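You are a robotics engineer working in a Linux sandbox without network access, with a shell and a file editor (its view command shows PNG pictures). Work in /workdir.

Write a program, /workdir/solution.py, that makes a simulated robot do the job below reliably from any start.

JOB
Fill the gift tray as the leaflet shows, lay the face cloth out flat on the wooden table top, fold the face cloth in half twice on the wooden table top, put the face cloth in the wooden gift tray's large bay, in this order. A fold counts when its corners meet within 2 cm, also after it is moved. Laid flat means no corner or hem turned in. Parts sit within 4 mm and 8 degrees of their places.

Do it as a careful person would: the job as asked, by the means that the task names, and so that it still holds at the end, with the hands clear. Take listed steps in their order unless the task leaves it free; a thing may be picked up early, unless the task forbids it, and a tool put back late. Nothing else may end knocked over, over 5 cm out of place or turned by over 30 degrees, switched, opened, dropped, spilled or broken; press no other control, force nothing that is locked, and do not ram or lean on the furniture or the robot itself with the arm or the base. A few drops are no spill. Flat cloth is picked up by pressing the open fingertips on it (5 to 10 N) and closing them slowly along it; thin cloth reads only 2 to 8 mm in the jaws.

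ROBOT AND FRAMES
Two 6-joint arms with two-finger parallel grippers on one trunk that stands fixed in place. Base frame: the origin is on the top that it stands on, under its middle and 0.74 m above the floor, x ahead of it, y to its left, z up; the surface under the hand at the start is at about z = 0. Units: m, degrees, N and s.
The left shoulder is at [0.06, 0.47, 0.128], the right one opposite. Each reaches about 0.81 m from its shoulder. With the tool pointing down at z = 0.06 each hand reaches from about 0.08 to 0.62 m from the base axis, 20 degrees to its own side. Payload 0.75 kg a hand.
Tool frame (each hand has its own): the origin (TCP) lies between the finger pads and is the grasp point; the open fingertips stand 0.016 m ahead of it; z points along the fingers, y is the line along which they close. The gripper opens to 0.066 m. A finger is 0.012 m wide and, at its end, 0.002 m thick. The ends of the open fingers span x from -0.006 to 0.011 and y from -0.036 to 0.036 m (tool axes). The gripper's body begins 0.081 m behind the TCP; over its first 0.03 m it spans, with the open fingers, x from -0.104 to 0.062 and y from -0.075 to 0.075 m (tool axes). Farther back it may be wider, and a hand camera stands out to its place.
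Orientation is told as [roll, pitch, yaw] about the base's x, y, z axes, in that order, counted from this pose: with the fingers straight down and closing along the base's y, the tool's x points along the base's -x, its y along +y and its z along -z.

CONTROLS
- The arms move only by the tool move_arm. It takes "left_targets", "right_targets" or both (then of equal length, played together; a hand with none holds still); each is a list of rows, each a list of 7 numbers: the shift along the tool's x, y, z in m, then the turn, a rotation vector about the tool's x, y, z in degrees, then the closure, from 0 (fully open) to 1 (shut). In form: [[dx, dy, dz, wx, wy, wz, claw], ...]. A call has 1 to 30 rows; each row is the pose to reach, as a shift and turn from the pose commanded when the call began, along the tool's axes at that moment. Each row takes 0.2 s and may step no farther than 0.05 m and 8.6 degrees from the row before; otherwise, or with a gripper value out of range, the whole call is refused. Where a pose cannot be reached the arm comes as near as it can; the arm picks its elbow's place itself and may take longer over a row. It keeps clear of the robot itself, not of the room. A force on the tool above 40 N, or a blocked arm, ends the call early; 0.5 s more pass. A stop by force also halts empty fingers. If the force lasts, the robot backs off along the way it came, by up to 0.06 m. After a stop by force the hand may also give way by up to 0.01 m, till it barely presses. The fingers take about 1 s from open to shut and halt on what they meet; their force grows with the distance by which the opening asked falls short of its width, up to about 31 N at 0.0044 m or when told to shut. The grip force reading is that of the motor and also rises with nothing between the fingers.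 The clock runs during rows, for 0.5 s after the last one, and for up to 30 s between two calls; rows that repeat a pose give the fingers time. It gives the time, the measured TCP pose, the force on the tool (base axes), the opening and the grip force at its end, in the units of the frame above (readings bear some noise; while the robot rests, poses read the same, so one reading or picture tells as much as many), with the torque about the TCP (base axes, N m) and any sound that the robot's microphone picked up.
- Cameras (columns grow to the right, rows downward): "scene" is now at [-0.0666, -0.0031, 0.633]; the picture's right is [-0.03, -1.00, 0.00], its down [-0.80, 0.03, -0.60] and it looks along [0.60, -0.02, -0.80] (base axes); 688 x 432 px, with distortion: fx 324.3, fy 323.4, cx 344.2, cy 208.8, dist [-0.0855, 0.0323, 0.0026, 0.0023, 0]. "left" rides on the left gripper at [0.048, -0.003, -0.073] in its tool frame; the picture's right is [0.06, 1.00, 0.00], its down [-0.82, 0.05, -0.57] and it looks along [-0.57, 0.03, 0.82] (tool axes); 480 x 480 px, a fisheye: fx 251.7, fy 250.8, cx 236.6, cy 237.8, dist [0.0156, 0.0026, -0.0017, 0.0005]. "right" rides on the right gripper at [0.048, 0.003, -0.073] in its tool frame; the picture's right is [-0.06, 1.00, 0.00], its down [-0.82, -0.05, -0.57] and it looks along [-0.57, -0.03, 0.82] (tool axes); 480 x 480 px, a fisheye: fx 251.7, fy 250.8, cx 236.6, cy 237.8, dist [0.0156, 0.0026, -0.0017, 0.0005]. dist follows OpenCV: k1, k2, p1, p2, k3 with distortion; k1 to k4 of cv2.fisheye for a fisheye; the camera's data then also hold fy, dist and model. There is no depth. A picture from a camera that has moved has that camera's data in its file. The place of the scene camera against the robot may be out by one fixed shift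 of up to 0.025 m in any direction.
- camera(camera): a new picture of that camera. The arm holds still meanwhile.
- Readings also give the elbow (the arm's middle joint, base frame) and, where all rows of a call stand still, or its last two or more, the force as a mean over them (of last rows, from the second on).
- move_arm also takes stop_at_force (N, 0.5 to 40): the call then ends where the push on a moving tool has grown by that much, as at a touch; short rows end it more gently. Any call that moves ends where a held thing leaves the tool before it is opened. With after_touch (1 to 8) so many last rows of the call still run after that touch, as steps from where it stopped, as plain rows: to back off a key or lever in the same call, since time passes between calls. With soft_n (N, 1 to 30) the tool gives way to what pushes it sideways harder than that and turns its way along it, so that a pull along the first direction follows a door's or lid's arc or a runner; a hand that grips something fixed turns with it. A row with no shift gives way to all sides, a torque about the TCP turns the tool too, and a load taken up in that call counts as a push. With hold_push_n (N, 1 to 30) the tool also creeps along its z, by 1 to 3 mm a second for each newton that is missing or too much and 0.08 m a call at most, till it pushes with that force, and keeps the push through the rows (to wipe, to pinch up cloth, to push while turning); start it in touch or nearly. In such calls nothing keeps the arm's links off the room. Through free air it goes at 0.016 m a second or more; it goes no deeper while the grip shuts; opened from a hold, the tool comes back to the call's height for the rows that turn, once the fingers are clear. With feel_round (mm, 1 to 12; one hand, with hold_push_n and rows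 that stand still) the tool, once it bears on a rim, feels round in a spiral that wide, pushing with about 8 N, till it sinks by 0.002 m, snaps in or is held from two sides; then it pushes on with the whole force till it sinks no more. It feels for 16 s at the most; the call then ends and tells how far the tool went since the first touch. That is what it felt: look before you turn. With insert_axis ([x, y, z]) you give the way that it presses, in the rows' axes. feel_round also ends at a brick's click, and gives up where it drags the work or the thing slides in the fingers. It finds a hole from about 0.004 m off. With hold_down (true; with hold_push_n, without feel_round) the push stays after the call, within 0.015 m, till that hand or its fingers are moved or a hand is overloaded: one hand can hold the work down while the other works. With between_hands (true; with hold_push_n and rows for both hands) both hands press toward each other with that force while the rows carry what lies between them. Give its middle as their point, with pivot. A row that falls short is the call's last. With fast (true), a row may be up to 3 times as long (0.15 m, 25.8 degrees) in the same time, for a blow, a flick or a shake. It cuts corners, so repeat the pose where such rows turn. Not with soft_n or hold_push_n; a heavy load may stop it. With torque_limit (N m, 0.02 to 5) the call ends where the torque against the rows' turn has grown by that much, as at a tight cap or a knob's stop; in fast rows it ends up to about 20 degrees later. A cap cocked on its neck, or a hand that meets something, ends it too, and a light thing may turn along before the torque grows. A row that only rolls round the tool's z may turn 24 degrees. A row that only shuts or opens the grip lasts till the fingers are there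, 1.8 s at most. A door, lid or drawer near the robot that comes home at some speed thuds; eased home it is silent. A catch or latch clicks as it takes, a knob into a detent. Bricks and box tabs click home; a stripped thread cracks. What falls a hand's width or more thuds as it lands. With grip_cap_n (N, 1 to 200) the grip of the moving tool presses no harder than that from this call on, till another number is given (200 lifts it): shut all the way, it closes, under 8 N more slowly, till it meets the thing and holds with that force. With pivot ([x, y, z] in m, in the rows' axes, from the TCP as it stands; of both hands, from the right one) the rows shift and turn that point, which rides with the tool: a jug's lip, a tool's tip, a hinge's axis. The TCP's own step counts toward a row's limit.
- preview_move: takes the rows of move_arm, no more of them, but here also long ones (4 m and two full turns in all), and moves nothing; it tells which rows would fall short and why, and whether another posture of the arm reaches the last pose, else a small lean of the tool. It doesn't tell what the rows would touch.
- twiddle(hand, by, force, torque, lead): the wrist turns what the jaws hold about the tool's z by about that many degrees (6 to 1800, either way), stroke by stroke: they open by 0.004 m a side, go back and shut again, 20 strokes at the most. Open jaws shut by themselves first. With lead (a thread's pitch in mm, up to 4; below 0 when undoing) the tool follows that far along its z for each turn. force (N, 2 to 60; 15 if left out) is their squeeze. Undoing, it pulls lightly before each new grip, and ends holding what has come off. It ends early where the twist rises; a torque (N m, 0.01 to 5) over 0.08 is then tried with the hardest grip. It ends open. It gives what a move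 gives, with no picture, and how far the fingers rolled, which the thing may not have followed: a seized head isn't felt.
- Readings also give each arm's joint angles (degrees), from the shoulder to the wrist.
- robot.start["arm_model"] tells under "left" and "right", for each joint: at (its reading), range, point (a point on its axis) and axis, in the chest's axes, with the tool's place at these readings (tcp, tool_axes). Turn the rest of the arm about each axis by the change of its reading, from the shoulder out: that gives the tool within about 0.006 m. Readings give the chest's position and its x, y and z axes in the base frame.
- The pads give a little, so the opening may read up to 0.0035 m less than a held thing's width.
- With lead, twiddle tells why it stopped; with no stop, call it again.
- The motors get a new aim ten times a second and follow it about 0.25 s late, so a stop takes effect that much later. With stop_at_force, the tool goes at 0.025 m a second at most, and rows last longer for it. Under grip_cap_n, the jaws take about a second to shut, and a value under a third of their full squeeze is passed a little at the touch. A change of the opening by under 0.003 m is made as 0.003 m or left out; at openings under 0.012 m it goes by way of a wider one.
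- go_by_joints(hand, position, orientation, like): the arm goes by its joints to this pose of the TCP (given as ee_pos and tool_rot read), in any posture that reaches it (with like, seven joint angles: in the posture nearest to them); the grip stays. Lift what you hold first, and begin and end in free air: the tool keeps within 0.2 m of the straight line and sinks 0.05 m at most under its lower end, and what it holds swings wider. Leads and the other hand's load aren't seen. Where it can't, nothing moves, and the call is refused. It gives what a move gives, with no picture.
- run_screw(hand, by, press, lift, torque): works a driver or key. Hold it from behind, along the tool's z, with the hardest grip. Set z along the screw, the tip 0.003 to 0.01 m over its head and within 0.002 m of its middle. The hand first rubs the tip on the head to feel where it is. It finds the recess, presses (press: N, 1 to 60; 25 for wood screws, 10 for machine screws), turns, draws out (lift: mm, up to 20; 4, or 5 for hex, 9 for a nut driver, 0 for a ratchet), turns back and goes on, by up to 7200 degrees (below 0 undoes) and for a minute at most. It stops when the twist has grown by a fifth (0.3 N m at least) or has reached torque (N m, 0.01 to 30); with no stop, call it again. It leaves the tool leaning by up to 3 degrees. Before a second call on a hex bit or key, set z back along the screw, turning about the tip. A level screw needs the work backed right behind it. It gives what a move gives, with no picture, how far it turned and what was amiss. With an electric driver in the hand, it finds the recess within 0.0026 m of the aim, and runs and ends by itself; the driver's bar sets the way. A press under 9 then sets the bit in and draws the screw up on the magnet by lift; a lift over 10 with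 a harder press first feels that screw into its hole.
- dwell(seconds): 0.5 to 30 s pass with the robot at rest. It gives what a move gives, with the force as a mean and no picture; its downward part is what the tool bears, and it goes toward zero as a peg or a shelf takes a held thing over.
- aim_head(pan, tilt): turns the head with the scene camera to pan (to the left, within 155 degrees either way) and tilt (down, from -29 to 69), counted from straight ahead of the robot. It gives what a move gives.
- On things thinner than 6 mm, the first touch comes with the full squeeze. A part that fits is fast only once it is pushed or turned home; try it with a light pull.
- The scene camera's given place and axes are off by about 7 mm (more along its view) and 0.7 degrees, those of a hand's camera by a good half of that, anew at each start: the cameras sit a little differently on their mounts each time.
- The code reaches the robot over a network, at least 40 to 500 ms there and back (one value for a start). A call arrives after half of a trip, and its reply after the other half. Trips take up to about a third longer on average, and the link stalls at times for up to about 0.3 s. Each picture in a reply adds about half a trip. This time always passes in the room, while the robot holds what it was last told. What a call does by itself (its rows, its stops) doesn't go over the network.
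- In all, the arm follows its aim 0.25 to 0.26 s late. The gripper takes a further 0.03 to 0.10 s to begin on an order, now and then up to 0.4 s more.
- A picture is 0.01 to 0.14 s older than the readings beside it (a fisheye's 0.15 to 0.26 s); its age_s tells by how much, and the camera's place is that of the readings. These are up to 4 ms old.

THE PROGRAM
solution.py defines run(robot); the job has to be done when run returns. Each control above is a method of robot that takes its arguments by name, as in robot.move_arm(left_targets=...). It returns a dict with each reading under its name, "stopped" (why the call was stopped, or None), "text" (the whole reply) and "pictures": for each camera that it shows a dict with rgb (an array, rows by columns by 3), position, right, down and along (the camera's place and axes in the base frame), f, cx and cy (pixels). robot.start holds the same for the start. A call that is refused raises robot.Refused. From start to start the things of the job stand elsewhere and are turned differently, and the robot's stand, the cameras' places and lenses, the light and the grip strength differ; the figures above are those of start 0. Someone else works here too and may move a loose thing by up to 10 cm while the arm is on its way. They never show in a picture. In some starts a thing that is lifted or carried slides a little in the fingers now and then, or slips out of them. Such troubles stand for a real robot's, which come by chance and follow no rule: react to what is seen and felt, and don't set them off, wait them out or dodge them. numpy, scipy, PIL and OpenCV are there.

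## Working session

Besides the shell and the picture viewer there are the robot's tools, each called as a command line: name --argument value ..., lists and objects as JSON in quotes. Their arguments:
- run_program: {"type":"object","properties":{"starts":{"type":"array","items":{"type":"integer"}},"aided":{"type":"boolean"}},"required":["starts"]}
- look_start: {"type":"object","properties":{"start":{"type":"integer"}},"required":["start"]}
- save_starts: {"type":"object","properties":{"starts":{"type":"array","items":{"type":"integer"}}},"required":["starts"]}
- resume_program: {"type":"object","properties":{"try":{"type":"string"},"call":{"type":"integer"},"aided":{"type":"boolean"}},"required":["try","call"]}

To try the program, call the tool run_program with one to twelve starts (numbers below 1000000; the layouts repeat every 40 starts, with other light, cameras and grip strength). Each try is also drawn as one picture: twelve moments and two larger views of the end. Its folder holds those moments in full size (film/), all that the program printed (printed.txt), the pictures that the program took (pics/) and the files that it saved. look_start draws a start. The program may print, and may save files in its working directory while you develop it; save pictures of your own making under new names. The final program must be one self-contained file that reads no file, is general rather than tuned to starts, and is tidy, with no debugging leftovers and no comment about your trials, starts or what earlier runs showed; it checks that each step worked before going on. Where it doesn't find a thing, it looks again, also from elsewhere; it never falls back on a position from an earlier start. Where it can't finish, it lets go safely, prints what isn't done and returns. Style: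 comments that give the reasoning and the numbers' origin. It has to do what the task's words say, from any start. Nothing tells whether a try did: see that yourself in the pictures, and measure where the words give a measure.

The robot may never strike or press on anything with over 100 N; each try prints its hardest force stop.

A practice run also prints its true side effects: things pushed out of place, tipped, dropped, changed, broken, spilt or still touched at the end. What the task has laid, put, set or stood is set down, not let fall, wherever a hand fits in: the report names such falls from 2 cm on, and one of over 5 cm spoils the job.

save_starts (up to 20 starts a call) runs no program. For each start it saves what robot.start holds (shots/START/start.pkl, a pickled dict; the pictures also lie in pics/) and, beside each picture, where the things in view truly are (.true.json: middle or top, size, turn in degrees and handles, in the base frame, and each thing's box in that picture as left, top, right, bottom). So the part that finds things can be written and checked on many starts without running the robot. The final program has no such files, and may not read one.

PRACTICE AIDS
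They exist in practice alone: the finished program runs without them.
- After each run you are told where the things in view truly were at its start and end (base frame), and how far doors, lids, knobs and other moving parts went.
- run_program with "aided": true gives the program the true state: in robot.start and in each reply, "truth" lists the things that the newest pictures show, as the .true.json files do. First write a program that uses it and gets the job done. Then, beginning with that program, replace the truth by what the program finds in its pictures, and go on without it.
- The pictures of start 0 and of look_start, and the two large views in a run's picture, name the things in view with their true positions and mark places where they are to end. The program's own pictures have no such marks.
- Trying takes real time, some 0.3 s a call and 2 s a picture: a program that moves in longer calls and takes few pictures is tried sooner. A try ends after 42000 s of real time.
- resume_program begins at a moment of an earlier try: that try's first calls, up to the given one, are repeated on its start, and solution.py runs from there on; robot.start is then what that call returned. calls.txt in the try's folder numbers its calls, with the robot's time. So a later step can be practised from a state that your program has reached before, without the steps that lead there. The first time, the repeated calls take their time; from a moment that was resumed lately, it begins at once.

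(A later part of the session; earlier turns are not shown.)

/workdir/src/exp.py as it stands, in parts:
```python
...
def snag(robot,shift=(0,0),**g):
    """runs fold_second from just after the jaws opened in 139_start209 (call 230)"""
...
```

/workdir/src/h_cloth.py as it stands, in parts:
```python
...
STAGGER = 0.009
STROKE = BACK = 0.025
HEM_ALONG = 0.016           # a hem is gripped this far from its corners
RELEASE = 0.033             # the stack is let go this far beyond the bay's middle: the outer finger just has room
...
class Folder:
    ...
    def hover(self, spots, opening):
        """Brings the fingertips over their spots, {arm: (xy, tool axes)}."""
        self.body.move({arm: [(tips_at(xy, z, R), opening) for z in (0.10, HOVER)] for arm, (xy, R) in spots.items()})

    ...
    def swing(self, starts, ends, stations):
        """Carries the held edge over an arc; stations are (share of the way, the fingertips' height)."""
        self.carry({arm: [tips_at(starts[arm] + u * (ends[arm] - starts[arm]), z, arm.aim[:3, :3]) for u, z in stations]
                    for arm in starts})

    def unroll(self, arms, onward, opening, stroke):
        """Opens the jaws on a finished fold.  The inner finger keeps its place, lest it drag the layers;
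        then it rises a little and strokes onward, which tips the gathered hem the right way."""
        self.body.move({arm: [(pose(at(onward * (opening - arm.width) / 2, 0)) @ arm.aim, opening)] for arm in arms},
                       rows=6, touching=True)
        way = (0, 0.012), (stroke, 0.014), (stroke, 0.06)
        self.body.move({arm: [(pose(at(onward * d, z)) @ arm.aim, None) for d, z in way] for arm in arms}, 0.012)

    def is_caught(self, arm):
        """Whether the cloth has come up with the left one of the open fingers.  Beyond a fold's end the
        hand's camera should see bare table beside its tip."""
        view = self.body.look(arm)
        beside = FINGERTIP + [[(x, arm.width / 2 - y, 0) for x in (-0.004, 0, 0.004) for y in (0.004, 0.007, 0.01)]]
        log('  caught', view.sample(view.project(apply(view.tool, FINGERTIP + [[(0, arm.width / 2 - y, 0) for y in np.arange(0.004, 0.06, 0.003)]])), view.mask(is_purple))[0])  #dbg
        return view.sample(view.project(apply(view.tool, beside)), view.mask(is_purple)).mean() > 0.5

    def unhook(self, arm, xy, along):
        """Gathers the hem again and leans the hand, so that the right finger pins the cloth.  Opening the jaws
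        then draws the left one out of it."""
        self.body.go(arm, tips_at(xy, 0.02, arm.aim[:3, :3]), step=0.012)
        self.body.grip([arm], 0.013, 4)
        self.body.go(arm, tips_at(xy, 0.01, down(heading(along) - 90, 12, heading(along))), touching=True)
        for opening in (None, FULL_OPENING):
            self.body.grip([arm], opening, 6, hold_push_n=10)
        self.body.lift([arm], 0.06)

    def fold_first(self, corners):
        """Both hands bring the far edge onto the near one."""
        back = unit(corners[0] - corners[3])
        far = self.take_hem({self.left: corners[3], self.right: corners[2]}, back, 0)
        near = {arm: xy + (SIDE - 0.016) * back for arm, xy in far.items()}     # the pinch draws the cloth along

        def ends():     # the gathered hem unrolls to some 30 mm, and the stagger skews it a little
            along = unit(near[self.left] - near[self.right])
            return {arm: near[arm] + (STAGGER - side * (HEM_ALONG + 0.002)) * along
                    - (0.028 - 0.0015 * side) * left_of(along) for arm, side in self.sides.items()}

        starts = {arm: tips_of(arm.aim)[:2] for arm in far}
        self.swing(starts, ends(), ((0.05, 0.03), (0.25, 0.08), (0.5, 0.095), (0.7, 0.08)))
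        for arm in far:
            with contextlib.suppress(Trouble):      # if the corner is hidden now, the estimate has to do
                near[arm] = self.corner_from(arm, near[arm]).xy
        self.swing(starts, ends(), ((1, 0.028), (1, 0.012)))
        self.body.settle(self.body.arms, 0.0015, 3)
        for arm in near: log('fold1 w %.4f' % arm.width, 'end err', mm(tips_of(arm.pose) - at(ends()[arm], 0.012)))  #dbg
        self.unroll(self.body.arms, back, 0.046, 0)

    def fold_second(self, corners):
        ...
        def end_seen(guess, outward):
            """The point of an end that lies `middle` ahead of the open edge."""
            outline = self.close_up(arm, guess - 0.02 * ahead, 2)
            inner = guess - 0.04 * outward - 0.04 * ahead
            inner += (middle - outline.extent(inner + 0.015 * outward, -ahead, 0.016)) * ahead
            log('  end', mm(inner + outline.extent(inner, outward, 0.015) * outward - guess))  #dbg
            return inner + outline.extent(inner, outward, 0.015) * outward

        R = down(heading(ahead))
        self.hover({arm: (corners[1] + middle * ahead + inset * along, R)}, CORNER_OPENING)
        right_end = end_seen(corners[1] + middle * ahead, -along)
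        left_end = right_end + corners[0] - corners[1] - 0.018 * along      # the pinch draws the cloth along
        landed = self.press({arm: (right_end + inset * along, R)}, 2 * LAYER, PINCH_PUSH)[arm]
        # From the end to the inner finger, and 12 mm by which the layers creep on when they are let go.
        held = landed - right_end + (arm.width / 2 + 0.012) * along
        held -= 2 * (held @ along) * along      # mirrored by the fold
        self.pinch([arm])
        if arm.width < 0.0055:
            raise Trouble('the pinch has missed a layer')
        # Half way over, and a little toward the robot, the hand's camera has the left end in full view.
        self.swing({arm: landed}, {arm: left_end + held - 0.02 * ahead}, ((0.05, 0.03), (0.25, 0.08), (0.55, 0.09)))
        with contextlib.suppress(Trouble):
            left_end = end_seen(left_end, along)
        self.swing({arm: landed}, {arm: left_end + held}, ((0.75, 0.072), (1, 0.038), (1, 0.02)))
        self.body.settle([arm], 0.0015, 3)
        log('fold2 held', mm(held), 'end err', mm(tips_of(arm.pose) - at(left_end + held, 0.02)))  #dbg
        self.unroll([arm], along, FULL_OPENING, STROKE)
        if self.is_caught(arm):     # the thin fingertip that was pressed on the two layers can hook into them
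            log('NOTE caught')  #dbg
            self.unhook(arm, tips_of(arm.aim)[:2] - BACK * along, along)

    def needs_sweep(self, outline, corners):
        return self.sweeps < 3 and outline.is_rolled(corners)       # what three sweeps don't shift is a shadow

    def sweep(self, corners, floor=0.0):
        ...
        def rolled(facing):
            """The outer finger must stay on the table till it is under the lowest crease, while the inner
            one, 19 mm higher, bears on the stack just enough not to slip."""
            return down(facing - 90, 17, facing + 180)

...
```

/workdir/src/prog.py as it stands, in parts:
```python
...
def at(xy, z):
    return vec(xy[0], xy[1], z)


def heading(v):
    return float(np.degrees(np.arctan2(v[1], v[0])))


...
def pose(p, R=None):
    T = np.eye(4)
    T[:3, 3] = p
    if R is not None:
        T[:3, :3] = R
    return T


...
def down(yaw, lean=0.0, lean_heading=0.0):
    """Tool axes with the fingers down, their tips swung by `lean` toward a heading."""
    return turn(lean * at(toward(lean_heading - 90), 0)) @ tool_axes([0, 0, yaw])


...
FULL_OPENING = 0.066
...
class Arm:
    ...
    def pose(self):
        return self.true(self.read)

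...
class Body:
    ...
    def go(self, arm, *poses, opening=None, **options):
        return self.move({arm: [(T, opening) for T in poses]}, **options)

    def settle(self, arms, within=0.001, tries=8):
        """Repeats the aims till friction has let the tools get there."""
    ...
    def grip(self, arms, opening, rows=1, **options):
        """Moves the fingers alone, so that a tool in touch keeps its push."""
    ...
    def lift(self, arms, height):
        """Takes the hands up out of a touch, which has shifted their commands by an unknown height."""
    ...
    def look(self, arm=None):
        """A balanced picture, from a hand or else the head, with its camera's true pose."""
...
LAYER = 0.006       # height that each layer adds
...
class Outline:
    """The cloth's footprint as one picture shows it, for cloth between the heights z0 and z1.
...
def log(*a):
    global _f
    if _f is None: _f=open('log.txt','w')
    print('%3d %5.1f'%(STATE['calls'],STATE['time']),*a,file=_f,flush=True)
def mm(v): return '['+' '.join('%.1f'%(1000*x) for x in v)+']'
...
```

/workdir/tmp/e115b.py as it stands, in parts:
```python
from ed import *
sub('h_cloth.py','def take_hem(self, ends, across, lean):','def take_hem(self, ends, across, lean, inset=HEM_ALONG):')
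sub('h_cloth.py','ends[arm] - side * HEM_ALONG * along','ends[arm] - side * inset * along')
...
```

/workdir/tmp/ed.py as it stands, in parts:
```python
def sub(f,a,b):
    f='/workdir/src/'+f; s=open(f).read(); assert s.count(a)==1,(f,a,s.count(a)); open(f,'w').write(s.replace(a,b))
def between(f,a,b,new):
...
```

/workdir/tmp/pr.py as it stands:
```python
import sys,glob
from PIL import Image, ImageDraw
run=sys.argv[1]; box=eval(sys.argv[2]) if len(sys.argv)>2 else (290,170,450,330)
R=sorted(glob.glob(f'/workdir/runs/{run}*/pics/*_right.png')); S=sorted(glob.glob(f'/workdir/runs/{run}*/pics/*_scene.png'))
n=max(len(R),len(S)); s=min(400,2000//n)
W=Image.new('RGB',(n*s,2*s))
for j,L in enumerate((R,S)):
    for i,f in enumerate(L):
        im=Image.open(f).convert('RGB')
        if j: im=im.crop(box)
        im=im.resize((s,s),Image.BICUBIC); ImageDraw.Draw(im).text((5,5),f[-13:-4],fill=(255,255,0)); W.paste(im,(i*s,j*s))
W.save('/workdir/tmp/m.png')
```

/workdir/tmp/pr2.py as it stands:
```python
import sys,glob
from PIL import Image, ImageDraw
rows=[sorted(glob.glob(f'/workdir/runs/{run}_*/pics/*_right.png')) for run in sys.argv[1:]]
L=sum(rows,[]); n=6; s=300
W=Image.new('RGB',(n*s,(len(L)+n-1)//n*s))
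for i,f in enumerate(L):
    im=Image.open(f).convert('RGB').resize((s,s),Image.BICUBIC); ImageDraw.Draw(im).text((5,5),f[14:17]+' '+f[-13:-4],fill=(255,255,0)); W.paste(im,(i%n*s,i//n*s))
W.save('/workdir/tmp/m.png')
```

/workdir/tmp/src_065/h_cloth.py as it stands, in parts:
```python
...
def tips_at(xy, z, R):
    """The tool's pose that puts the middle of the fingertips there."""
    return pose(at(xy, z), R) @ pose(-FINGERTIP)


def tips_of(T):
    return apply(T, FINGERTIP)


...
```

View /workdir/tmp/m.png

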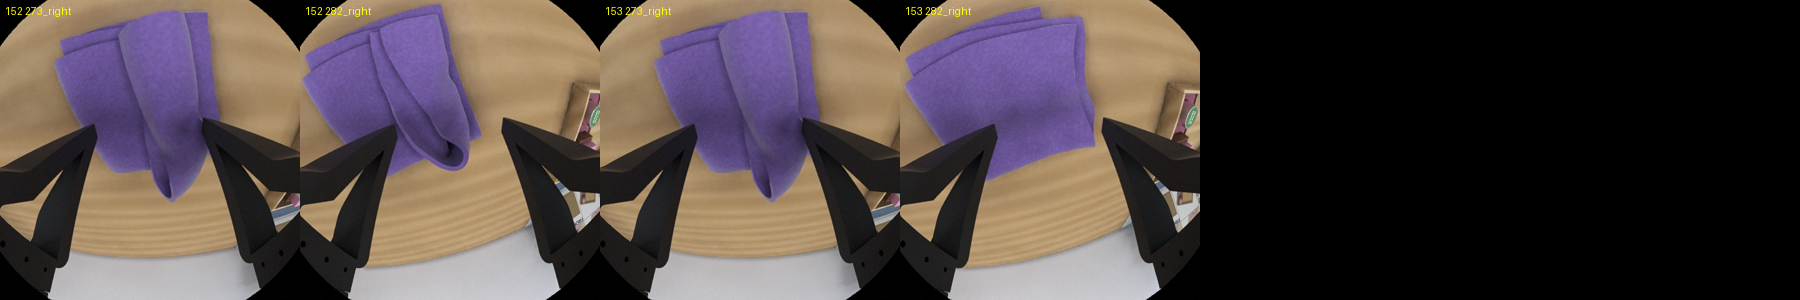

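```bash
cd /workdir/tmp && python3 - <<'E'
from ed import *
F='h_cloth.py'
s=open('/workdir/src/'+F).read()
a=s.index("    def unhook("); b=s.index("    def fold_first")
s=s[:a]+'''    def unhook(self, arm, along):
        """Leans the shut hand so that the right finger pins the cloth; opening then draws the left one out of it."""
        leaning = down(heading(along) - 90, 12, heading(along))
        self.body.go(arm, tips_at(tips_of(arm.aim)[:2] + MORE * along, 0.01, leaning), touching=True)
        for opening in (None, FULL_OPENING):
            self.body.grip([arm], opening, 6, hold_push_n=10)
        self.body.lift([arm], 0.06)

'''+s[b:]
a=s.index("        # Half way over, and a little"); b=s.index("    def needs_sweep")
s=s[:a]+'''        lay_over()
        self.unroll([arm], along, FULL_OPENING, 0.025)
        if self.is_caught(arm):     # the thin fingertip that was pressed on the two layers can hook into them
            log('NOTE caught')  #dbg
            self.body.go(arm, tips_at(tips_of(arm.aim)[:2] - 0.025 * along, 0.02, R), step=0.012)
            self.body.grip([arm], 0, 5)
            lay_over()      # anew, since the finger has drawn the layers out of place
            self.unhook(arm, along)

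'''+s[b:]
s=s.replace("STROKE = BACK = 0.025\n","MORE = 0\n")
open('/workdir/src/'+F,'w').write(s)
sub(F,'''        R = down(heading(ahead))
        self.hover({arm: (corners[1]''','''        def lay_over(*rising):
            """Half way over, and a little toward the robot, the hand's camera has the left end in full view."""
            goal = left_end + held
            self.swing({arm: landed}, {arm: goal - 0.02 * ahead}, (*rising, (0.55, 0.09)))
            with contextlib.suppress(Trouble):
                goal = end_seen(left_end, along) + held
            self.swing({arm: landed}, {arm: goal}, ((0.75, 0.072), (1, 0.038), (1, 0.02)))
            self.body.settle([arm], 0.0015, 3)
            log('fold2 held', mm(held), 'end err', mm(tips_of(arm.pose) - at(goal, 0.02)))  #dbg

        R = down(heading(ahead))
        self.hover({arm: (corners[1]''')
sub(F,"        lay_over()\n        self.unroll","        lay_over((0.05, 0.03), (0.25, 0.08))\n        self.unroll")
E
cd ..; python3 build.py dev tmp/main_q.py; printf 'snag(robot)\n' > tmp/queue.txt
```

```text
(no output)
```

resume_program --try "139_start209" --call 230 --aided true

```text
start 209: the program ran to its end; ended at 344 s after 23 calls; force stops 0; side effects: none; picture: runs/154_start209/film.png
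truly, at the start (base frame, m): wooden gift tray middle [0.316, 0.44, 0.018], turned -90.0 degrees; slatted soap dish middle [0.486, 0.535, 0.024], turned -90.0 degrees; blossom bath soap middle [0.486, 0.445, 0.021], turned -90.0 degrees; hand balm tin middle [0.465, 0.379, 0.025], turned 169.0 degrees; face cloth middle [0.375, -0.344, 0.007], its own corners [[0.348, -0.389, 0.008], [0.478, -0.527, 0.024], [0.301, -0.294, 0.008], [0.31, -0.154, 0.003]], 62% lying open; wooden table top top [0.346, 0.12, 0.0], turned -90.0 degrees; wooden gift tray's large bay top [0.316, 0.487, 0.006], turned -90.0 degrees; gift board middle [0.486, 0.45, 0.004], turned -90.0 degrees
truly, at the end (base frame, m): wooden gift tray middle [0.318, 0.44, 0.018], turned -90.0 degrees; slatted soap dish middle [0.355, 0.341, 0.022], turned -90.0 degrees; blossom bath soap middle [0.356, 0.341, 0.045], turned -90.0 degrees; hand balm tin middle [0.264, 0.341, 0.023], turned 172.0 degrees; face cloth middle [0.226, -0.021, 0.015], its own corners [[0.156, -0.046, 0.022], [0.17, -0.04, 0.033], [0.134, 0.031, 0.016], [0.143, 0.02, 0.003]], 27% lying open; wooden table top top [0.346, 0.12, 0.0], turned -90.0 degrees; wooden gift tray's large bay top [0.318, 0.487, 0.006], turned -90.0 degrees; microwave door middle [0.346, -0.804, 0.311], turned to 0.0 degrees (shut 0.0, open 100.0); gift board middle [0.486, 0.45, 0.004], turned -90.0 degrees; bath gift leaflet middle [0.636, 0.55, 0.133], turned -90.0 degrees; top left sink unit drawer middle [0.375, -0.891, 0.047], slid to 0.0 (shut 0.0, open 0.475)
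truly, parts that move: top left sink unit drawer slides from 0 (shut) to 475 (open) mm: 0 at the start, 0 to 0 on the way, 0 at the end; microwave door turns from 0 (shut) to 100 (open) degrees: 0 at the start, 0 to 0 on the way, 0 at the end
```

```bash
cd /workdir && for r in 154; do cut -c1-170 runs/${r}*/log.txt | tail -n +8; done; python3 tmp/pr2.py 154; grep -h "  end \[" runs/138_*/log.txt | awk 'NR%2==0' | cut -c10- | tr '\n' ' '
```

```text
216 316.4   caught [1 1 1 1 1 1 1 1 1 1 1 1 1 1 1 1 1 1 1]
216 316.4 NOTE caught
217 318.6    r 6 aim [227.4 42.2 36.0] err [-1.0 4.5 6.7](1.0 -0.3 0.1) w 0.0661 
219 324.6    r 6 aim [225.2 -70.4 106.0] err [1.6 -0.6 -0.7](0.1 -0.3 -0.3) w 0.0104 
221 325.8   see right area 0.0153 c3[136.3 61.7] c2[3.7 -0.8] | true [[163, -47, 31], [158, -101, 92], [140, 53, 15], [148, 42, 3]] 0.28
221 325.8   end [1.2 -7.5]
222 328.0    r 6 aim [236.7 10.9 36.0] err [1.0 -3.0 5.3](0.1 0.0 -0.1) w 0.0104 
223 328.9    r 1 aim [236.7 10.9 36.0] err [0.2 -2.0 -3.1](-0.5 0.1 -0.2) w 0.0104 
224 329.8    r 1 aim [236.7 10.9 36.0] err [0.3 0.2 -1.1](-0.2 -0.1 -0.1) w 0.0104 
224 329.8 fold2 held [0.5 -60.5] end err [0.4 0.2 -1.1]
225 330.9    r 2 aim [236.7 7.5 25.7] err [0.8 1.9 4.8](0.2 -0.1 0.3) w 0.0088 
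228 336.9    r rejoin aim [236.2 20.2 95.7] err [0.1 -1.2 -9.1](-1.1 0.4 0.6) w 0.0661 
231 342.4    r 17 aim [330.0 -520.0 260.0] err [0.2 -0.2 -0.7](0.2 0.2 0.4) w 0.0661 
232 343.3    r rejoin aim [330.0 -520.0 260.0] err [0.4 -1.2 0.1](-0.2 0.3 0.4) w 0.0661 
233 343.3   see over area 0.0206 c1[144.9 -25.6] c3[128.2 52.7] c2[7.5 -1.8] | true [[156, -46, 22], [170, -40, 33], [134, 31, 16], [143, 20, 3]] 0.27
234 343.3 REL end [[13, -66, 19], [27, -60, 30], [-9, 11, 13]] [143.0 20.0 3.0] max 80 top 0.063 0.27
   end [1.6 -1.1]    end [0.7 -2.4]    end [-0.1 -4.3]    end [-0.6 -0.7]    end [1.2 -1.4]    end [-0.5 1.1]    end [2.8 -4.1]    end [1.8 -4.6]    end [1.0 -6.6]    end [-3.2 -8.0]    end [0.8 -7.9]    end [3.6 -6.8] 
```

View /workdir/tmp/m.png

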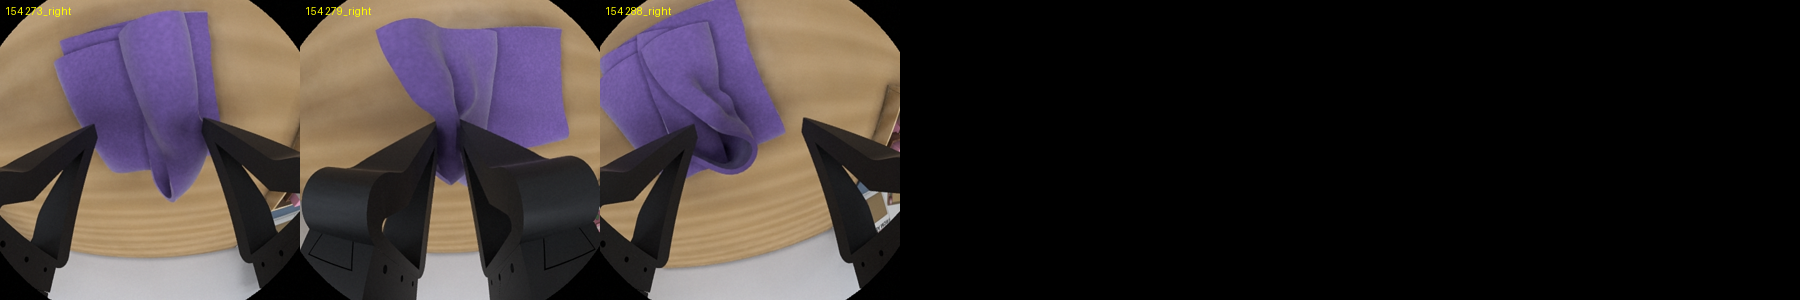

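```bash
cd /workdir
grep -n "MORE" src/h_cloth.py; python3 build.py dev tmp/main_q.py; printf 'snag(robot,GO_ON=1)\n' > tmp/queue.txt
```

```text
15:MORE = 0
211:        self.body.go(arm, tips_at(tips_of(arm.aim)[:2] + MORE * along, 0.01, leaning), touching=True)
```

resume_program --try "139_start209" --call 230 --aided true

```text
start 209: the program ran to its end; ended at 395 s after 49 calls; force stops 0; side effects: none; picture: runs/155_start209/film.png
truly, at the start (base frame, m): wooden gift tray middle [0.316, 0.44, 0.018], turned -90.0 degrees; slatted soap dish middle [0.486, 0.535, 0.024], turned -90.0 degrees; blossom bath soap middle [0.486, 0.445, 0.021], turned -90.0 degrees; hand balm tin middle [0.465, 0.379, 0.025], turned 169.0 degrees; face cloth middle [0.375, -0.344, 0.007], its own corners [[0.348, -0.389, 0.008], [0.478, -0.527, 0.024], [0.301, -0.294, 0.008], [0.31, -0.154, 0.003]], 62% lying open; wooden table top top [0.346, 0.12, 0.0], turned -90.0 degrees; wooden gift tray's large bay top [0.316, 0.487, 0.006], turned -90.0 degrees; gift board middle [0.486, 0.45, 0.004], turned -90.0 degrees
truly, at the end (base frame, m): wooden gift tray middle [0.318, 0.44, 0.018], turned -90.0 degrees; slatted soap dish middle [0.355, 0.341, 0.022], turned -90.0 degrees; blossom bath soap middle [0.356, 0.341, 0.045], turned -90.0 degrees; hand balm tin middle [0.264, 0.341, 0.023], turned 172.0 degrees; face cloth middle [0.315, 0.492, 0.02], its own corners [[0.245, 0.441, 0.029], [0.222, 0.436, 0.029], [0.241, 0.421, 0.017], [0.252, 0.424, 0.009]], 28% lying open; wooden table top top [0.346, 0.12, 0.0], turned -90.0 degrees; wooden gift tray's large bay top [0.318, 0.487, 0.006], turned -90.0 degrees; gift board middle [0.486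, 0.45, 0.004], turned -90.0 degrees; microwave door middle [0.346, -0.804, 0.311], turned to 0.0 degrees (shut 0.0, open 100.0); bath gift leaflet middle [0.636, 0.55, 0.133], turned -90.0 degrees; top left sink unit drawer middle [0.375, -0.891, 0.047], slid to 0.0 (shut 0.0, open 0.475)
truly, parts that move: top left sink unit drawer slides from 0 (shut) to 475 (open) mm: 0 at the start, 0 to 0 on the way, 0 at the end; microwave door turns from 0 (shut) to 100 (open) degrees: 0 at the start, 0 to 0 on the way, 0 at the end
```

```bash
cd /workdir && r=$(ls runs | tail -1); echo $r; grep -E "REL|NOTE|TROUBLE|GAVE|rolled|rectangle|  end" runs/$r/log.txt | cut -c1-170; python3 tmp/pr.py $r "(100,130,490,350)"
```

```text
155_start209
212 312.1   end [0.0 0.0]
212 312.1   end [0.0 0.0]
216 316.4 NOTE caught
221 325.8   end [1.2 -7.5]
234 344.2   rectangle [145.0 150.1 142.2 142.5] stray [6.9 3.5 7.8 6.3] [141.8 24.2] 102
234 344.2 REL step2 [[13, -67, 20], [25, -54, 32], [-9, 11, 12]] [143.0 19.0 3.0] max 81 top 0.063 0.27
234 344.2   rolled 0.16
234 344.2 NOTE sweep
241 360.3   rectangle [174.2 149.6 142.7 146.4] stray [3.5 4.1 9.3 12.3] [144.4 60.6] 97
241 360.3 REL step2 [[4, 19, 22], [1, 42, 1], [-9, 12, 12]] [143.0 19.0 3.0] max 42 top 0.049 0.29
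241 360.3   rolled 0.03
259 394.4 REL stowed [[-7, 17, 20], [-30, 12, 20], [-11, -3, 8]] [252.0 424.0 9.0] max 32 top 0.057 0.28
259 394.4   rectangle [141.0 166.3 155.0 138.4] stray [13.8 1.7 4.7 4.2] [257.5 567.5] 76
259 394.4   rolled 0.03
260 394.4 REL end [[-7, 17, 20], [-30, 12, 20], [-11, -3, 8]] [252.0 424.0 9.0] max 32 top 0.057 0.28
```

View /workdir/tmp/m.png

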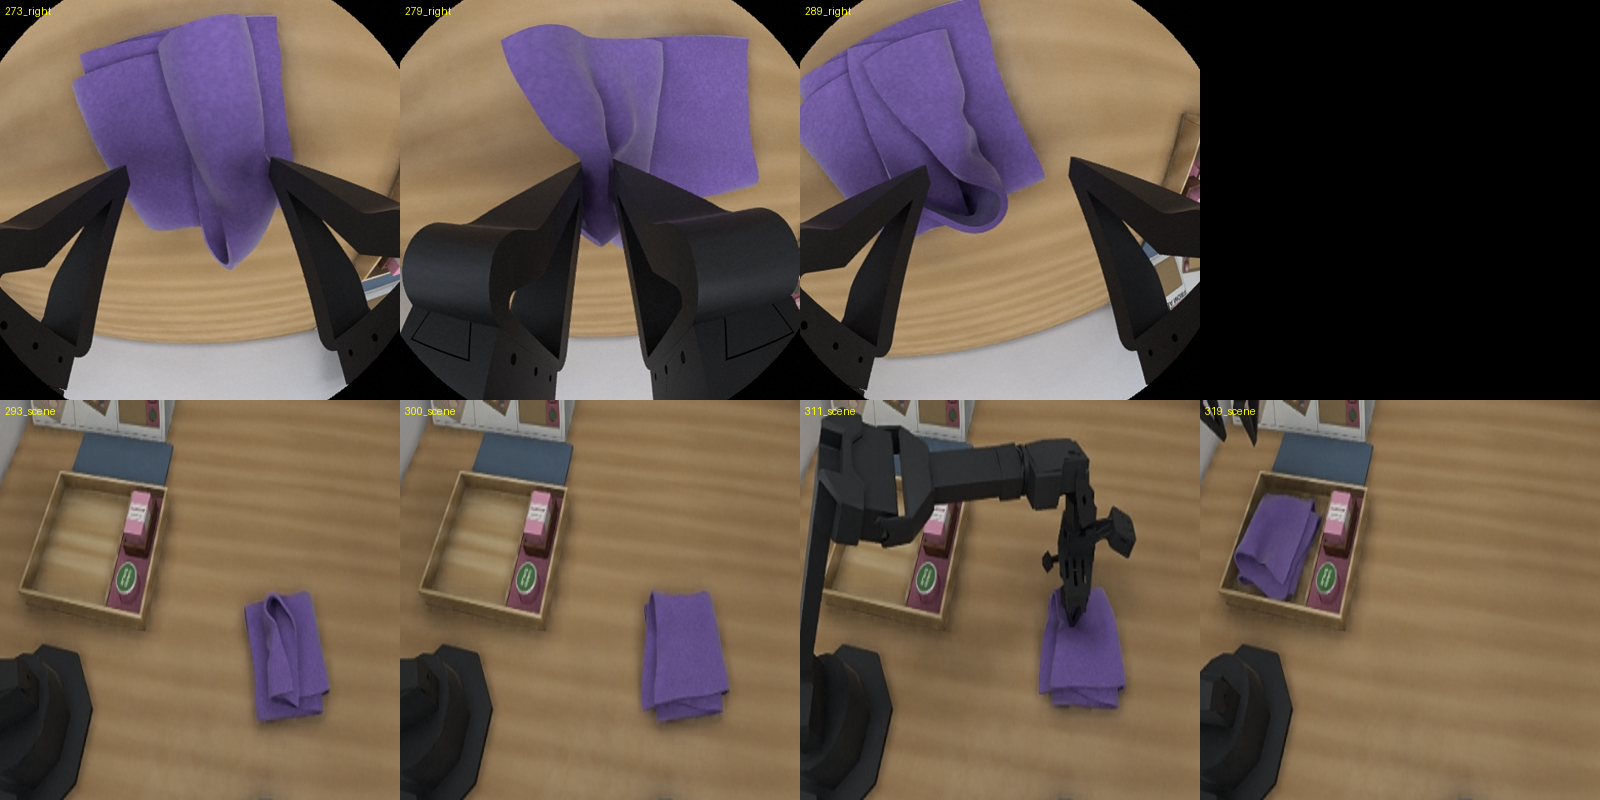

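```bash
cd /workdir/tmp && python3 - <<'E'
from ed import *
F='h_cloth.py'
sub(F,"tips_at(tips_of(arm.aim)[:2] + MORE * along, 0.01, leaning)","tips_at(tips_of(arm.aim), 0.01, leaning)")
sub(F,"            lay_over()      # anew","            held -= MORE * along\n            lay_over()      # anew")
E
cd ..; grep -n "^def at" -A3 src/a_geom.py; python3 build.py dev tmp/main_q.py; printf 'snag(robot,GO_ON=1,MORE=0.022)\n' > tmp/queue.txt
```

```text
36:def at(xy, z):
37-    return vec(xy[0], xy[1], z)
38-
39-
```

resume_program --try "139_start209" --call 230 --aided true

```text
start 209: the program ran to its end; ended at 417 s after 65 calls; force stops 0; side effects: none; picture: runs/156_start209/film.png
truly, at the start (base frame, m): wooden gift tray middle [0.316, 0.44, 0.018], turned -90.0 degrees; slatted soap dish middle [0.486, 0.535, 0.024], turned -90.0 degrees; blossom bath soap middle [0.486, 0.445, 0.021], turned -90.0 degrees; hand balm tin middle [0.465, 0.379, 0.025], turned 169.0 degrees; face cloth middle [0.375, -0.344, 0.007], its own corners [[0.348, -0.389, 0.008], [0.478, -0.527, 0.024], [0.301, -0.294, 0.008], [0.31, -0.154, 0.003]], 62% lying open; wooden table top top [0.346, 0.12, 0.0], turned -90.0 degrees; wooden gift tray's large bay top [0.316, 0.487, 0.006], turned -90.0 degrees; gift board middle [0.486, 0.45, 0.004], turned -90.0 degrees
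truly, at the end (base frame, m): wooden gift tray middle [0.318, 0.44, 0.018], turned -90.0 degrees; slatted soap dish middle [0.355, 0.341, 0.022], turned -90.0 degrees; blossom bath soap middle [0.356, 0.341, 0.045], turned -90.0 degrees; hand balm tin middle [0.264, 0.341, 0.023], turned 172.0 degrees; face cloth middle [0.323, 0.484, 0.021], its own corners [[0.239, 0.448, 0.024], [0.233, 0.492, 0.022], [0.232, 0.428, 0.021], [0.249, 0.42, 0.009]], 28% lying open; wooden table top top [0.346, 0.12, 0.0], turned -90.0 degrees; wooden gift tray's large bay top [0.318, 0.487, 0.006], turned -90.0 degrees; gift board middle [0.486, 0.45, 0.004], turned -90.0 degrees; microwave door middle [0.346, -0.804, 0.311], turned to 0.0 degrees (shut 0.0, open 100.0); bath gift leaflet middle [0.636, 0.55, 0.133], turned -90.0 degrees; top left sink unit drawer middle [0.375, -0.891, 0.047], slid to 0.0 (shut 0.0, open 0.475)
truly, parts that move: top left sink unit drawer slides from 0 (shut) to 475 (open) mm: 0 at the start, 0 to 0 on the way, 0 at the end; microwave door turns from 0 (shut) to 100 (open) degrees: 0 at the start, 0 to 0 on the way, 0 at the end
```

```bash
cd /workdir && r=$(ls runs | tail -1); echo $r; grep -E "REL|NOTE|TROUBLE|GAVE|rolled|rectangle|  end" runs/$r/log.txt | cut -c1-170
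```

```text
156_start209
212 312.1   end [0.0 0.0]
212 312.1   end [0.0 0.0]
216 316.4 NOTE caught
221 326.3   end [7.5 -0.6]
234 344.4   rectangle [145.5 141.9 150.2 138.3] stray [2.7 6.1 8.1 5.1] [136.4 17.7] 110
234 344.4 REL step2 [[25, -102, 14], [45, 45, 14], [-10, 10, 13]] [138.0 12.0 3.0] max 148 top 0.064 0.28
234 344.4   rolled 0.32
234 344.4 NOTE sweep
242 361.5   rectangle [146.3 152.7 147.4 151.6] stray [12.6 6.3 8.4 6.4] [136.7 15.3] 112
242 361.5 REL step2 [[5, 13, 14], [43, 47, 15], [-11, 10, 13]] [139.0 10.0 3.0] max 65 top 0.052 0.28
242 361.5   rolled 0.03
242 361.5 NOTE bring [-2.8 -17.6]
255 380.5   rectangle [143.7 154.4 152.7 151.6] stray [13.3 6.0 0.6 11.0] [157.1 61.2] 91
255 380.5 REL step2 [[8, 11, 13], [56, 29, 15], [-6, 12, 13]] [155.0 55.0 3.0] max 64 top 0.052 0.28
255 380.5   rolled 0.03
275 415.8 REL stowed [[-10, 28, 15], [-16, 72, 13], [-17, 8, 12]] [249.0 420.0 9.0] max 74 top 0.062 0.28
275 415.8   rectangle [144.1 142.3 158.7 151.6] stray [11.9 14.3 10.5 1.4] [267.8 569.8] 78
275 415.8   rolled 0.03
276 415.8 REL end [[-10, 28, 15], [-16, 72, 13], [-17, 8, 12]] [249.0 420.0 9.0] max 74 top 0.062 0.28
```

```bash
cd /workdir/tmp && cp ../src/h_cloth.py h_cloth_156.py && cp src_138/h_cloth.py ../src/h_cloth.py && python3 - <<'E'
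from ed import *
F='h_cloth.py'
old=open('h_cloth_156.py').read()
sub(F,'''    def fold_first(self, corners):''',old[old.index("    def is_caught("):old.index("    def unhook(")]+'''    def unhook(self, arm, xy, along):
        """Lays the caught cloth down at xy, gathers its hem and leans the hand, so that the right finger pins it.
        Opening the jaws then draws the left one out of it."""
        R, gap = arm.aim[:3, :3], 0.013
        way = [tips_at(xy - (short + (FULL_OPENING - gap) / 2) * along, z, R) for short, z in WAY]
        self.body.go(arm, *way, step=0.025)
        self.body.go(arm, tips_at(xy, 0.022, R), opening=gap, rows=5, touching=True)
        self.body.go(arm, tips_at(xy, 0.01, down(heading(along) - 90, 12, heading(along))), touching=True)
        for opening in (None, FULL_OPENING):
            self.body.grip([arm], opening, 6, hold_push_n=10)
        self.body.lift([arm], 0.06)

    def fold_first(self, corners):''')
sub(F,'''        self.unroll([arm], along, FULL_OPENING, 0.025)
''','''        self.unroll([arm], along, FULL_OPENING, 0.025)
        if self.is_caught(arm):     # the thin fingertip that was pressed on the two layers can hook into them
            log('NOTE caught')  #dbg
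            self.body.go(arm, pose(at(-BACK * along, 0.005)) @ arm.aim, step=0.025)
            self.outline = Outline(self.body.look(arm), 0, 2 * LAYER)
            self.unhook(arm, end_seen(left_end + 0.03 * along, along) + held + MORE * along, along)
''')
sub(F,'''HEM_ALONG = 0.016 ''','''BACK, MORE, WAY = 0.11, 0, ((0.04, 0.07), (0, 0.038), (0, 0.026))
HEM_ALONG = 0.016 ''')
E
cd ..; python3 build.py dev tmp/main_q.py; printf 'snag(robot,GO_ON=1)\n' > tmp/queue.txt
```

```text
(no output)
```

resume_program --try "139_start209" --call 230 --aided true

```text
start 209: the program ran to its end; ended at 393 s after 53 calls; force stops 0; side effects: none; picture: runs/157_start209/film.png
truly, at the start (base frame, m): wooden gift tray middle [0.316, 0.44, 0.018], turned -90.0 degrees; slatted soap dish middle [0.486, 0.535, 0.024], turned -90.0 degrees; blossom bath soap middle [0.486, 0.445, 0.021], turned -90.0 degrees; hand balm tin middle [0.465, 0.379, 0.025], turned 169.0 degrees; face cloth middle [0.375, -0.344, 0.007], its own corners [[0.348, -0.389, 0.008], [0.478, -0.527, 0.024], [0.301, -0.294, 0.008], [0.31, -0.154, 0.003]], 62% lying open; wooden table top top [0.346, 0.12, 0.0], turned -90.0 degrees; wooden gift tray's large bay top [0.316, 0.487, 0.006], turned -90.0 degrees; gift board middle [0.486, 0.45, 0.004], turned -90.0 degrees
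truly, at the end (base frame, m): wooden gift tray middle [0.318, 0.44, 0.018], turned -90.0 degrees; slatted soap dish middle [0.355, 0.341, 0.022], turned -90.0 degrees; blossom bath soap middle [0.356, 0.341, 0.045], turned -90.0 degrees; hand balm tin middle [0.264, 0.341, 0.023], turned 172.0 degrees; face cloth middle [0.316, 0.487, 0.019], its own corners [[0.247, 0.427, 0.033], [0.223, 0.421, 0.027], [0.243, 0.421, 0.012], [0.257, 0.42, 0.009]], 30% lying open; wooden table top top [0.346, 0.12, 0.0], turned -90.0 degrees; wooden gift tray's large bay top [0.318, 0.487, 0.006], turned -90.0 degrees; gift board middle [0.486, 0.45, 0.004], turned -90.0 degrees; microwave door middle [0.346, -0.804, 0.311], turned to 0.0 degrees (shut 0.0, open 100.0); bath gift leaflet middle [0.636, 0.55, 0.133], turned -90.0 degrees; top left sink unit drawer middle [0.375, -0.891, 0.047], slid to 0.0 (shut 0.0, open 0.475)
truly, parts that move: top left sink unit drawer slides from 0 (shut) to 475 (open) mm: 0 at the start, 0 to 0 on the way, 0 at the end; microwave door turns from 0 (shut) to 100 (open) degrees: 0 at the start, 0 to 0 on the way, 0 at the end
```

```bash
cd /workdir && r=$(ls runs | tail -1); echo $r; grep -E "REL|NOTE|TROUBLE|GAVE|rolled|  end|see right" runs/$r/log.txt | cut -c1-190
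```

```text
157_start209
212 312.1   end [0.0 0.0]
212 312.1   end [0.0 0.0]
216 316.4 NOTE caught
220 319.5   see right area 0.0207  | true [[162, 16, 37], [173, -1, 23], [141, 121, 16], [149, 109, 3]] 0.28
220 319.5   end [-9.9 22.1]
231 338.1 REL step2 [[-2, 15, 23], [-8, 39, 5], [-9, 12, 5]] [147.0 103.0 3.0] max 40 top 0.046 0.29
231 338.1   rolled 0.02
231 338.1 NOTE bring [-9.5 62.1]
244 357.8 REL step2 [[-1, 14, 22], [-4, 39, 5], [-7, 12, 5]] [160.0 51.0 3.0] max 39 top 0.046 0.29
244 357.8   rolled 0.02
263 391.7 REL stowed [[-10, 7, 24], [-34, 1, 18], [-14, 1, 3]] [257.0 420.0 9.0] max 34 top 0.055 0.3
263 391.7   rolled 0.04
264 391.7 REL end [[-10, 7, 24], [-34, 1, 18], [-14, 1, 3]] [257.0 420.0 9.0] max 34 top 0.055 0.3
```

```bash
cd /workdir && printf 'snag(robot,GO_ON=1,MORE=-0.02)\nsnag(robot,GO_ON=1,MORE=-0.016,BACK=0.12)\n' > tmp/queue.txt
```

```text
(no output)
```

resume_program --try "139_start209" --call 230 --aided true

```text
start 209: the program ran to its end; ended at 640 s after 206 calls; force stops 0; side effects: none; picture: runs/158_start209/film.png
truly, at the start (base frame, m): wooden gift tray middle [0.316, 0.44, 0.018], turned -90.0 degrees; slatted soap dish middle [0.486, 0.535, 0.024], turned -90.0 degrees; blossom bath soap middle [0.486, 0.445, 0.021], turned -90.0 degrees; hand balm tin middle [0.465, 0.379, 0.025], turned 169.0 degrees; face cloth middle [0.375, -0.344, 0.007], its own corners [[0.348, -0.389, 0.008], [0.478, -0.527, 0.024], [0.301, -0.294, 0.008], [0.31, -0.154, 0.003]], 62% lying open; wooden table top top [0.346, 0.12, 0.0], turned -90.0 degrees; wooden gift tray's large bay top [0.316, 0.487, 0.006], turned -90.0 degrees; gift board middle [0.486, 0.45, 0.004], turned -90.0 degrees
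truly, at the end (base frame, m): wooden gift tray middle [0.318, 0.44, 0.018], turned -90.0 degrees; slatted soap dish middle [0.355, 0.341, 0.022], turned -90.0 degrees; blossom bath soap middle [0.356, 0.341, 0.045], turned -90.0 degrees; hand balm tin middle [0.264, 0.341, 0.023], turned 172.0 degrees; face cloth middle [0.345, -0.449, 0.019], its own corners [[0.406, -0.46, 0.012], [0.311, -0.434, 0.04], [0.245, -0.47, 0.014], [0.234, -0.419, 0.003]], 31% lying open; wooden table top top [0.346, 0.12, 0.0], turned -90.0 degrees; wooden gift tray's large bay top [0.318, 0.487, 0.006], turned -90.0 degrees; gift board middle [0.486, 0.45, 0.004], turned -90.0 degrees; bath gift leaflet middle [0.636, 0.55, 0.133], turned -90.0 degrees
truly, parts that move: top left sink unit drawer slides from 0 (shut) to 475 (open) mm: 0 at the start, 0 to 0 on the way, 0 at the end; microwave door turns from 0 (shut) to 100 (open) degrees: 0 at the start, 0 to 0 on the way, 0 at the end
Trying again, since the right hand cannot reach [ 0.28 -0.06  0.05]
Trying again, since the face cloth's corner is not where it was
Trying again, since the face cloth's corner is not where it was
Trying again, since the face cloth's corner is not where it was
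Trying again, since the face cloth's corner is not where it was
Trying again, since the face cloth's corner is not where it was
Trying again, since the face cloth's corner is not where it was
Trying again, since the face cloth's corner is not where it was
Trying again, since the face cloth's corner is not where it was
Trying again, since the face cloth's corner is not where it was
Trying again, since the face cloth's corner is not where it was
Trying again, since the face cloth's corner is not where it was
Trying again, since the face cloth's corner is not where it was
Trying again, since the face cloth's corner is not where it was
Trying again, since the face cloth's corner is not where it was
Trying again, since the face cloth's corner is not where it was
Trying again, since the face cloth's corner is not where it was
Trying again, since the face cloth's corner is not where it was
Trying again, since the face cloth's corner is not where it was
Trying again, since the face cloth's corner is not where it was
Trying again, since the face cloth's corner is not where it was
Trying again, since the face cloth's corner is not where it was
Trying again, since the face cloth's corner is not where it was
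```

resume_program --try "139_start209" --call 230 --aided true

```text
start 209: the program ran to its end; ended at 320 s after 9 calls; force stops 0; side effects: face cloth is still touched; picture: runs/159_start209/film.png
truly, at the start (base frame, m): wooden gift tray middle [0.316, 0.44, 0.018], turned -90.0 degrees; slatted soap dish middle [0.486, 0.535, 0.024], turned -90.0 degrees; blossom bath soap middle [0.486, 0.445, 0.021], turned -90.0 degrees; hand balm tin middle [0.465, 0.379, 0.025], turned 169.0 degrees; face cloth middle [0.375, -0.344, 0.007], its own corners [[0.348, -0.389, 0.008], [0.478, -0.527, 0.024], [0.301, -0.294, 0.008], [0.31, -0.154, 0.003]], 62% lying open; wooden table top top [0.346, 0.12, 0.0], turned -90.0 degrees; wooden gift tray's large bay top [0.316, 0.487, 0.006], turned -90.0 degrees; gift board middle [0.486, 0.45, 0.004], turned -90.0 degrees
truly, at the end (base frame, m): wooden gift tray middle [0.318, 0.44, 0.018], turned -90.0 degrees; slatted soap dish middle [0.355, 0.341, 0.022], turned -90.0 degrees; blossom bath soap middle [0.356, 0.341, 0.045], turned -90.0 degrees; hand balm tin middle [0.264, 0.341, 0.023], turned 172.0 degrees; face cloth middle [0.225, 0.031, 0.024], its own corners [[0.162, 0.008, 0.035], [0.174, -0.009, 0.022], [0.141, 0.121, 0.016], [0.149, 0.109, 0.003]], 30% lying open; wooden table top top [0.346, 0.12, 0.0], turned -90.0 degrees; wooden gift tray's large bay top [0.318, 0.487, 0.006], turned -90.0 degrees; gift board middle [0.486, 0.45, 0.004], turned -90.0 degrees; bath gift leaflet middle [0.636, 0.55, 0.133], turned -90.0 degrees
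```

```bash
cd /workdir && for r in $(ls runs | tail -2); do echo $r; grep -E "REL|NOTE|TROUBLE|GAVE|  end|see right" runs/$r/log.txt | cut -c1-190; done
```

```text
158_start209
212 312.1   end [0.0 0.0]
212 312.1   end [0.0 0.0]
216 316.3 NOTE caught
220 319.5   see right area 0.0206  | true [[162, 17, 34], [174, -3, 23], [142, 121, 16], [149, 109, 3]] 0.28
220 319.5   end [-9.4 21.8]
231 337.7 REL step2 [[130, -57, 44], [72, -111, 169], [7, -63, 3]] [241.0 -415.0 3.0] max 142 top 0.247 0.21
235 343.9   see right area 0.0117 c1[64.9 58.4] | true [[405, -460, 3], [299, -418, 29], [248, -478, 14], [242, -415, 3]] 0.29
239 352.2 NOTE regrip None [16.6]
241 354.7 TROUBLE the right hand cannot reach [ 0.28 -0.06  0.05]
252 372.2   see right area 0.0142  | true [[406, -460, 12], [311, -434, 40], [245, -470, 14], [234, -419, 3]] 0.31
252 372.2 TROUBLE the face cloth's corner is not where it was
260 385.1   see right area 0.0142  | true [[406, -460, 12], [311, -434, 40], [245, -470, 14], [234, -419, 3]] 0.31
260 385.1 TROUBLE the face cloth's corner is not where it was
268 397.9   see right area 0.0140  | true [[406, -460, 12], [311, -434, 40], [245, -470, 14], [234, -419, 3]] 0.31
268 397.9 TROUBLE the face cloth's corner is not where it was
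276 410.8   see right area 0.0144  | true [[406, -460, 12], [311, -434, 40], [245, -470, 14], [234, -419, 3]] 0.31
276 410.8 TROUBLE the face cloth's corner is not where it was
283 422.7   see right area 0.0142  | true [[406, -460, 12], [311, -434, 40], [245, -470, 14], [234, -419, 3]] 0.31
283 422.7 TROUBLE the face cloth's corner is not where it was
291 435.6   see right area 0.0140  | true [[406, -460, 12], [311, -434, 40], [245, -470, 14], [234, -419, 3]] 0.31
291 435.6 TROUBLE the face cloth's corner is not where it was
299 448.8   see right area 0.0142  | true [[406, -460, 12], [311, -434, 40], [245, -470, 14], [234, -419, 3]] 0.31
299 448.8 TROUBLE the face cloth's corner is not where it was
307 461.9   see right area 0.0139  | true [[406, -460, 12], [311, -434, 40], [245, -470, 14], [234, -419, 3]] 0.31
307 461.9 TROUBLE the face cloth's corner is not where it was
315 474.8   see right area 0.0142  | true [[406, -460, 12], [311, -434, 40], [245, -470, 14], [234, -419, 3]] 0.31
315 474.8 TROUBLE the face cloth's corner is not where it was
323 487.7   see right area 0.0142  | true [[406, -460, 12], [311, -434, 40], [245, -470, 14], [234, -419, 3]] 0.31
323 487.7 TROUBLE the face cloth's corner is not where it was
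331 500.5   see right area 0.0142  | true [[406, -460, 12], [311, -434, 40], [245, -470, 14], [234, -419, 3]] 0.31
331 500.5 TROUBLE the face cloth's corner is not where it was
339 513.4   see right area 0.0141  | true [[406, -460, 12], [311, -434, 40], [245, -470, 14], [234, -419, 3]] 0.31
339 513.4 TROUBLE the face cloth's corner is not where it was
346 525.3   see right area 0.0141  | true [[406, -460, 12], [311, -434, 40], [245, -470, 14], [234, -419, 3]] 0.31
346 525.3 TROUBLE the face cloth's corner is not where it was
353 537.2   see right area 0.0141  | true [[406, -460, 12], [311, -434, 40], [245, -470, 14], [234, -419, 3]] 0.31
353 537.2 TROUBLE the face cloth's corner is not where it was
361 550.0   see right area 0.0142  | true [[406, -460, 12], [311, -434, 40], [245, -470, 14], [234, -419, 3]] 0.31
361 550.0 TROUBLE the face cloth's corner is not where it was
369 562.8   see right area 0.0138  | true [[406, -460, 12], [311, -434, 40], [245, -470, 14], [234, -419, 3]] 0.31
369 562.8 TROUBLE the face cloth's corner is not where it was
377 575.7   see right area 0.0144  | true [[406, -460, 12], [311, -434, 40], [245, -470, 14], [234, -419, 3]] 0.31
377 575.7 TROUBLE the face cloth's corner is not where it was
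385 588.6   see right area 0.0140  | true [[406, -460, 12], [311, -434, 40], [245, -470, 14], [234, -419, 3]] 0.31
385 588.6 TROUBLE the face cloth's corner is not where it was
393 601.3   see right area 0.0144  | true [[406, -460, 12], [311, -434, 40], [245, -470, 14], [234, -419, 3]] 0.31
393 601.3 TROUBLE the face cloth's corner is not where it was
401 614.2   see right area 0.0143  | true [[406, -460, 12], [311, -434, 40], [245, -470, 14], [234, -419, 3]] 0.31
401 614.2 TROUBLE the face cloth's corner is not where it was
409 627.0   see right area 0.0139  | true [[406, -460, 12], [311, -434, 40], [245, -470, 14], [234, -419, 3]] 0.31
409 627.0 TROUBLE the face cloth's corner is not where it was
417 640.0   see right area 0.0141  | true [[406, -460, 12], [311, -434, 40], [245, -470, 14], [234, -419, 3]] 0.31
417 640.0 TROUBLE the face cloth's corner is not where it was
417 640.0 GAVE UP the face cloth is not laid out flat
159_start209
212 312.1   end [0.0 0.0]
212 312.1   end [0.0 0.0]
216 316.4 NOTE caught
220 319.5   see right area 0.0203  | true [[162, 8, 35], [174, -9, 22], [141, 121, 16], [149, 109, 3]] 0.3
220 319.5 GAVE UP the face cloth's edge is hidden
```

```bash
cd /workdir/tmp && cp ../src/h_cloth.py h_cloth_159.py && cp src_138/h_cloth.py ../src/h_cloth.py && python3 - <<'E'
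from ed import *
F='h_cloth.py'
old=open('h_cloth_156.py').read()
sub(F,'''    def fold_first(self, corners):''',old[old.index("    def is_caught("):old.index("    def unhook(")]+'''    def unhook(self, arm, along):
        """Lays the caught flap down again, gathers its hem and leans the hand, so that the right finger pins it.
        Opening the jaws then draws the left one out of it."""
        raised, gap = arm.aim, 0.013        # the gap just takes the hem's two layers
        xy, R = tips_of(raised)[:2] - STROKE * along, raised[:3, :3]
        way = (0.07, 0.08), (0, 0.038), (0, 0.026)      # backward it goes high, or it would push the whole stack
        self.body.go(arm, *(tips_at(xy - (d + (FULL_OPENING - gap) / 2) * along, z, R) for d, z in way), step=0.025)
        self.body.go(arm, tips_at(xy, 0.02, R), opening=gap, rows=5, touching=True)
        self.body.go(arm, tips_at(xy, 0.01, down(heading(along) - 90, 12, heading(along))), touching=True)
        for opening in (None, FULL_OPENING):
            self.body.grip([arm], opening, 6, hold_push_n=10)
        self.body.lift([arm], 0.02)
        self.body.go(arm, raised, step=0.012)

    def fold_first(self, corners):''')
sub(F,'''        self.unroll([arm], along, FULL_OPENING, 0.025)
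''','''        self.unroll([arm], along, FULL_OPENING, STROKE)
        for _ in range(3):      # the thin fingertip that was pressed on the two layers can hook into them
            if not self.is_caught(arm):
                break
            print('The face cloth has caught on a finger; its corners may no longer meet.')
            log('NOTE caught')  #dbg
            self.unhook(arm, along)
''')
sub(F,'''HEM_ALONG = 0.016 ''','''STROKE = 0.025              # half of the hem that the second fold gathers: stroked that far, it tips over
HEM_ALONG = 0.016 ''')
E
cd ..; python3 build.py dev tmp/main_q.py; printf 'snag(robot)\nsnag(robot,STROKE=0.026)\nsnag(robot,STROKE=0.024)\n' > tmp/queue.txt
```

```text
(no output)
```

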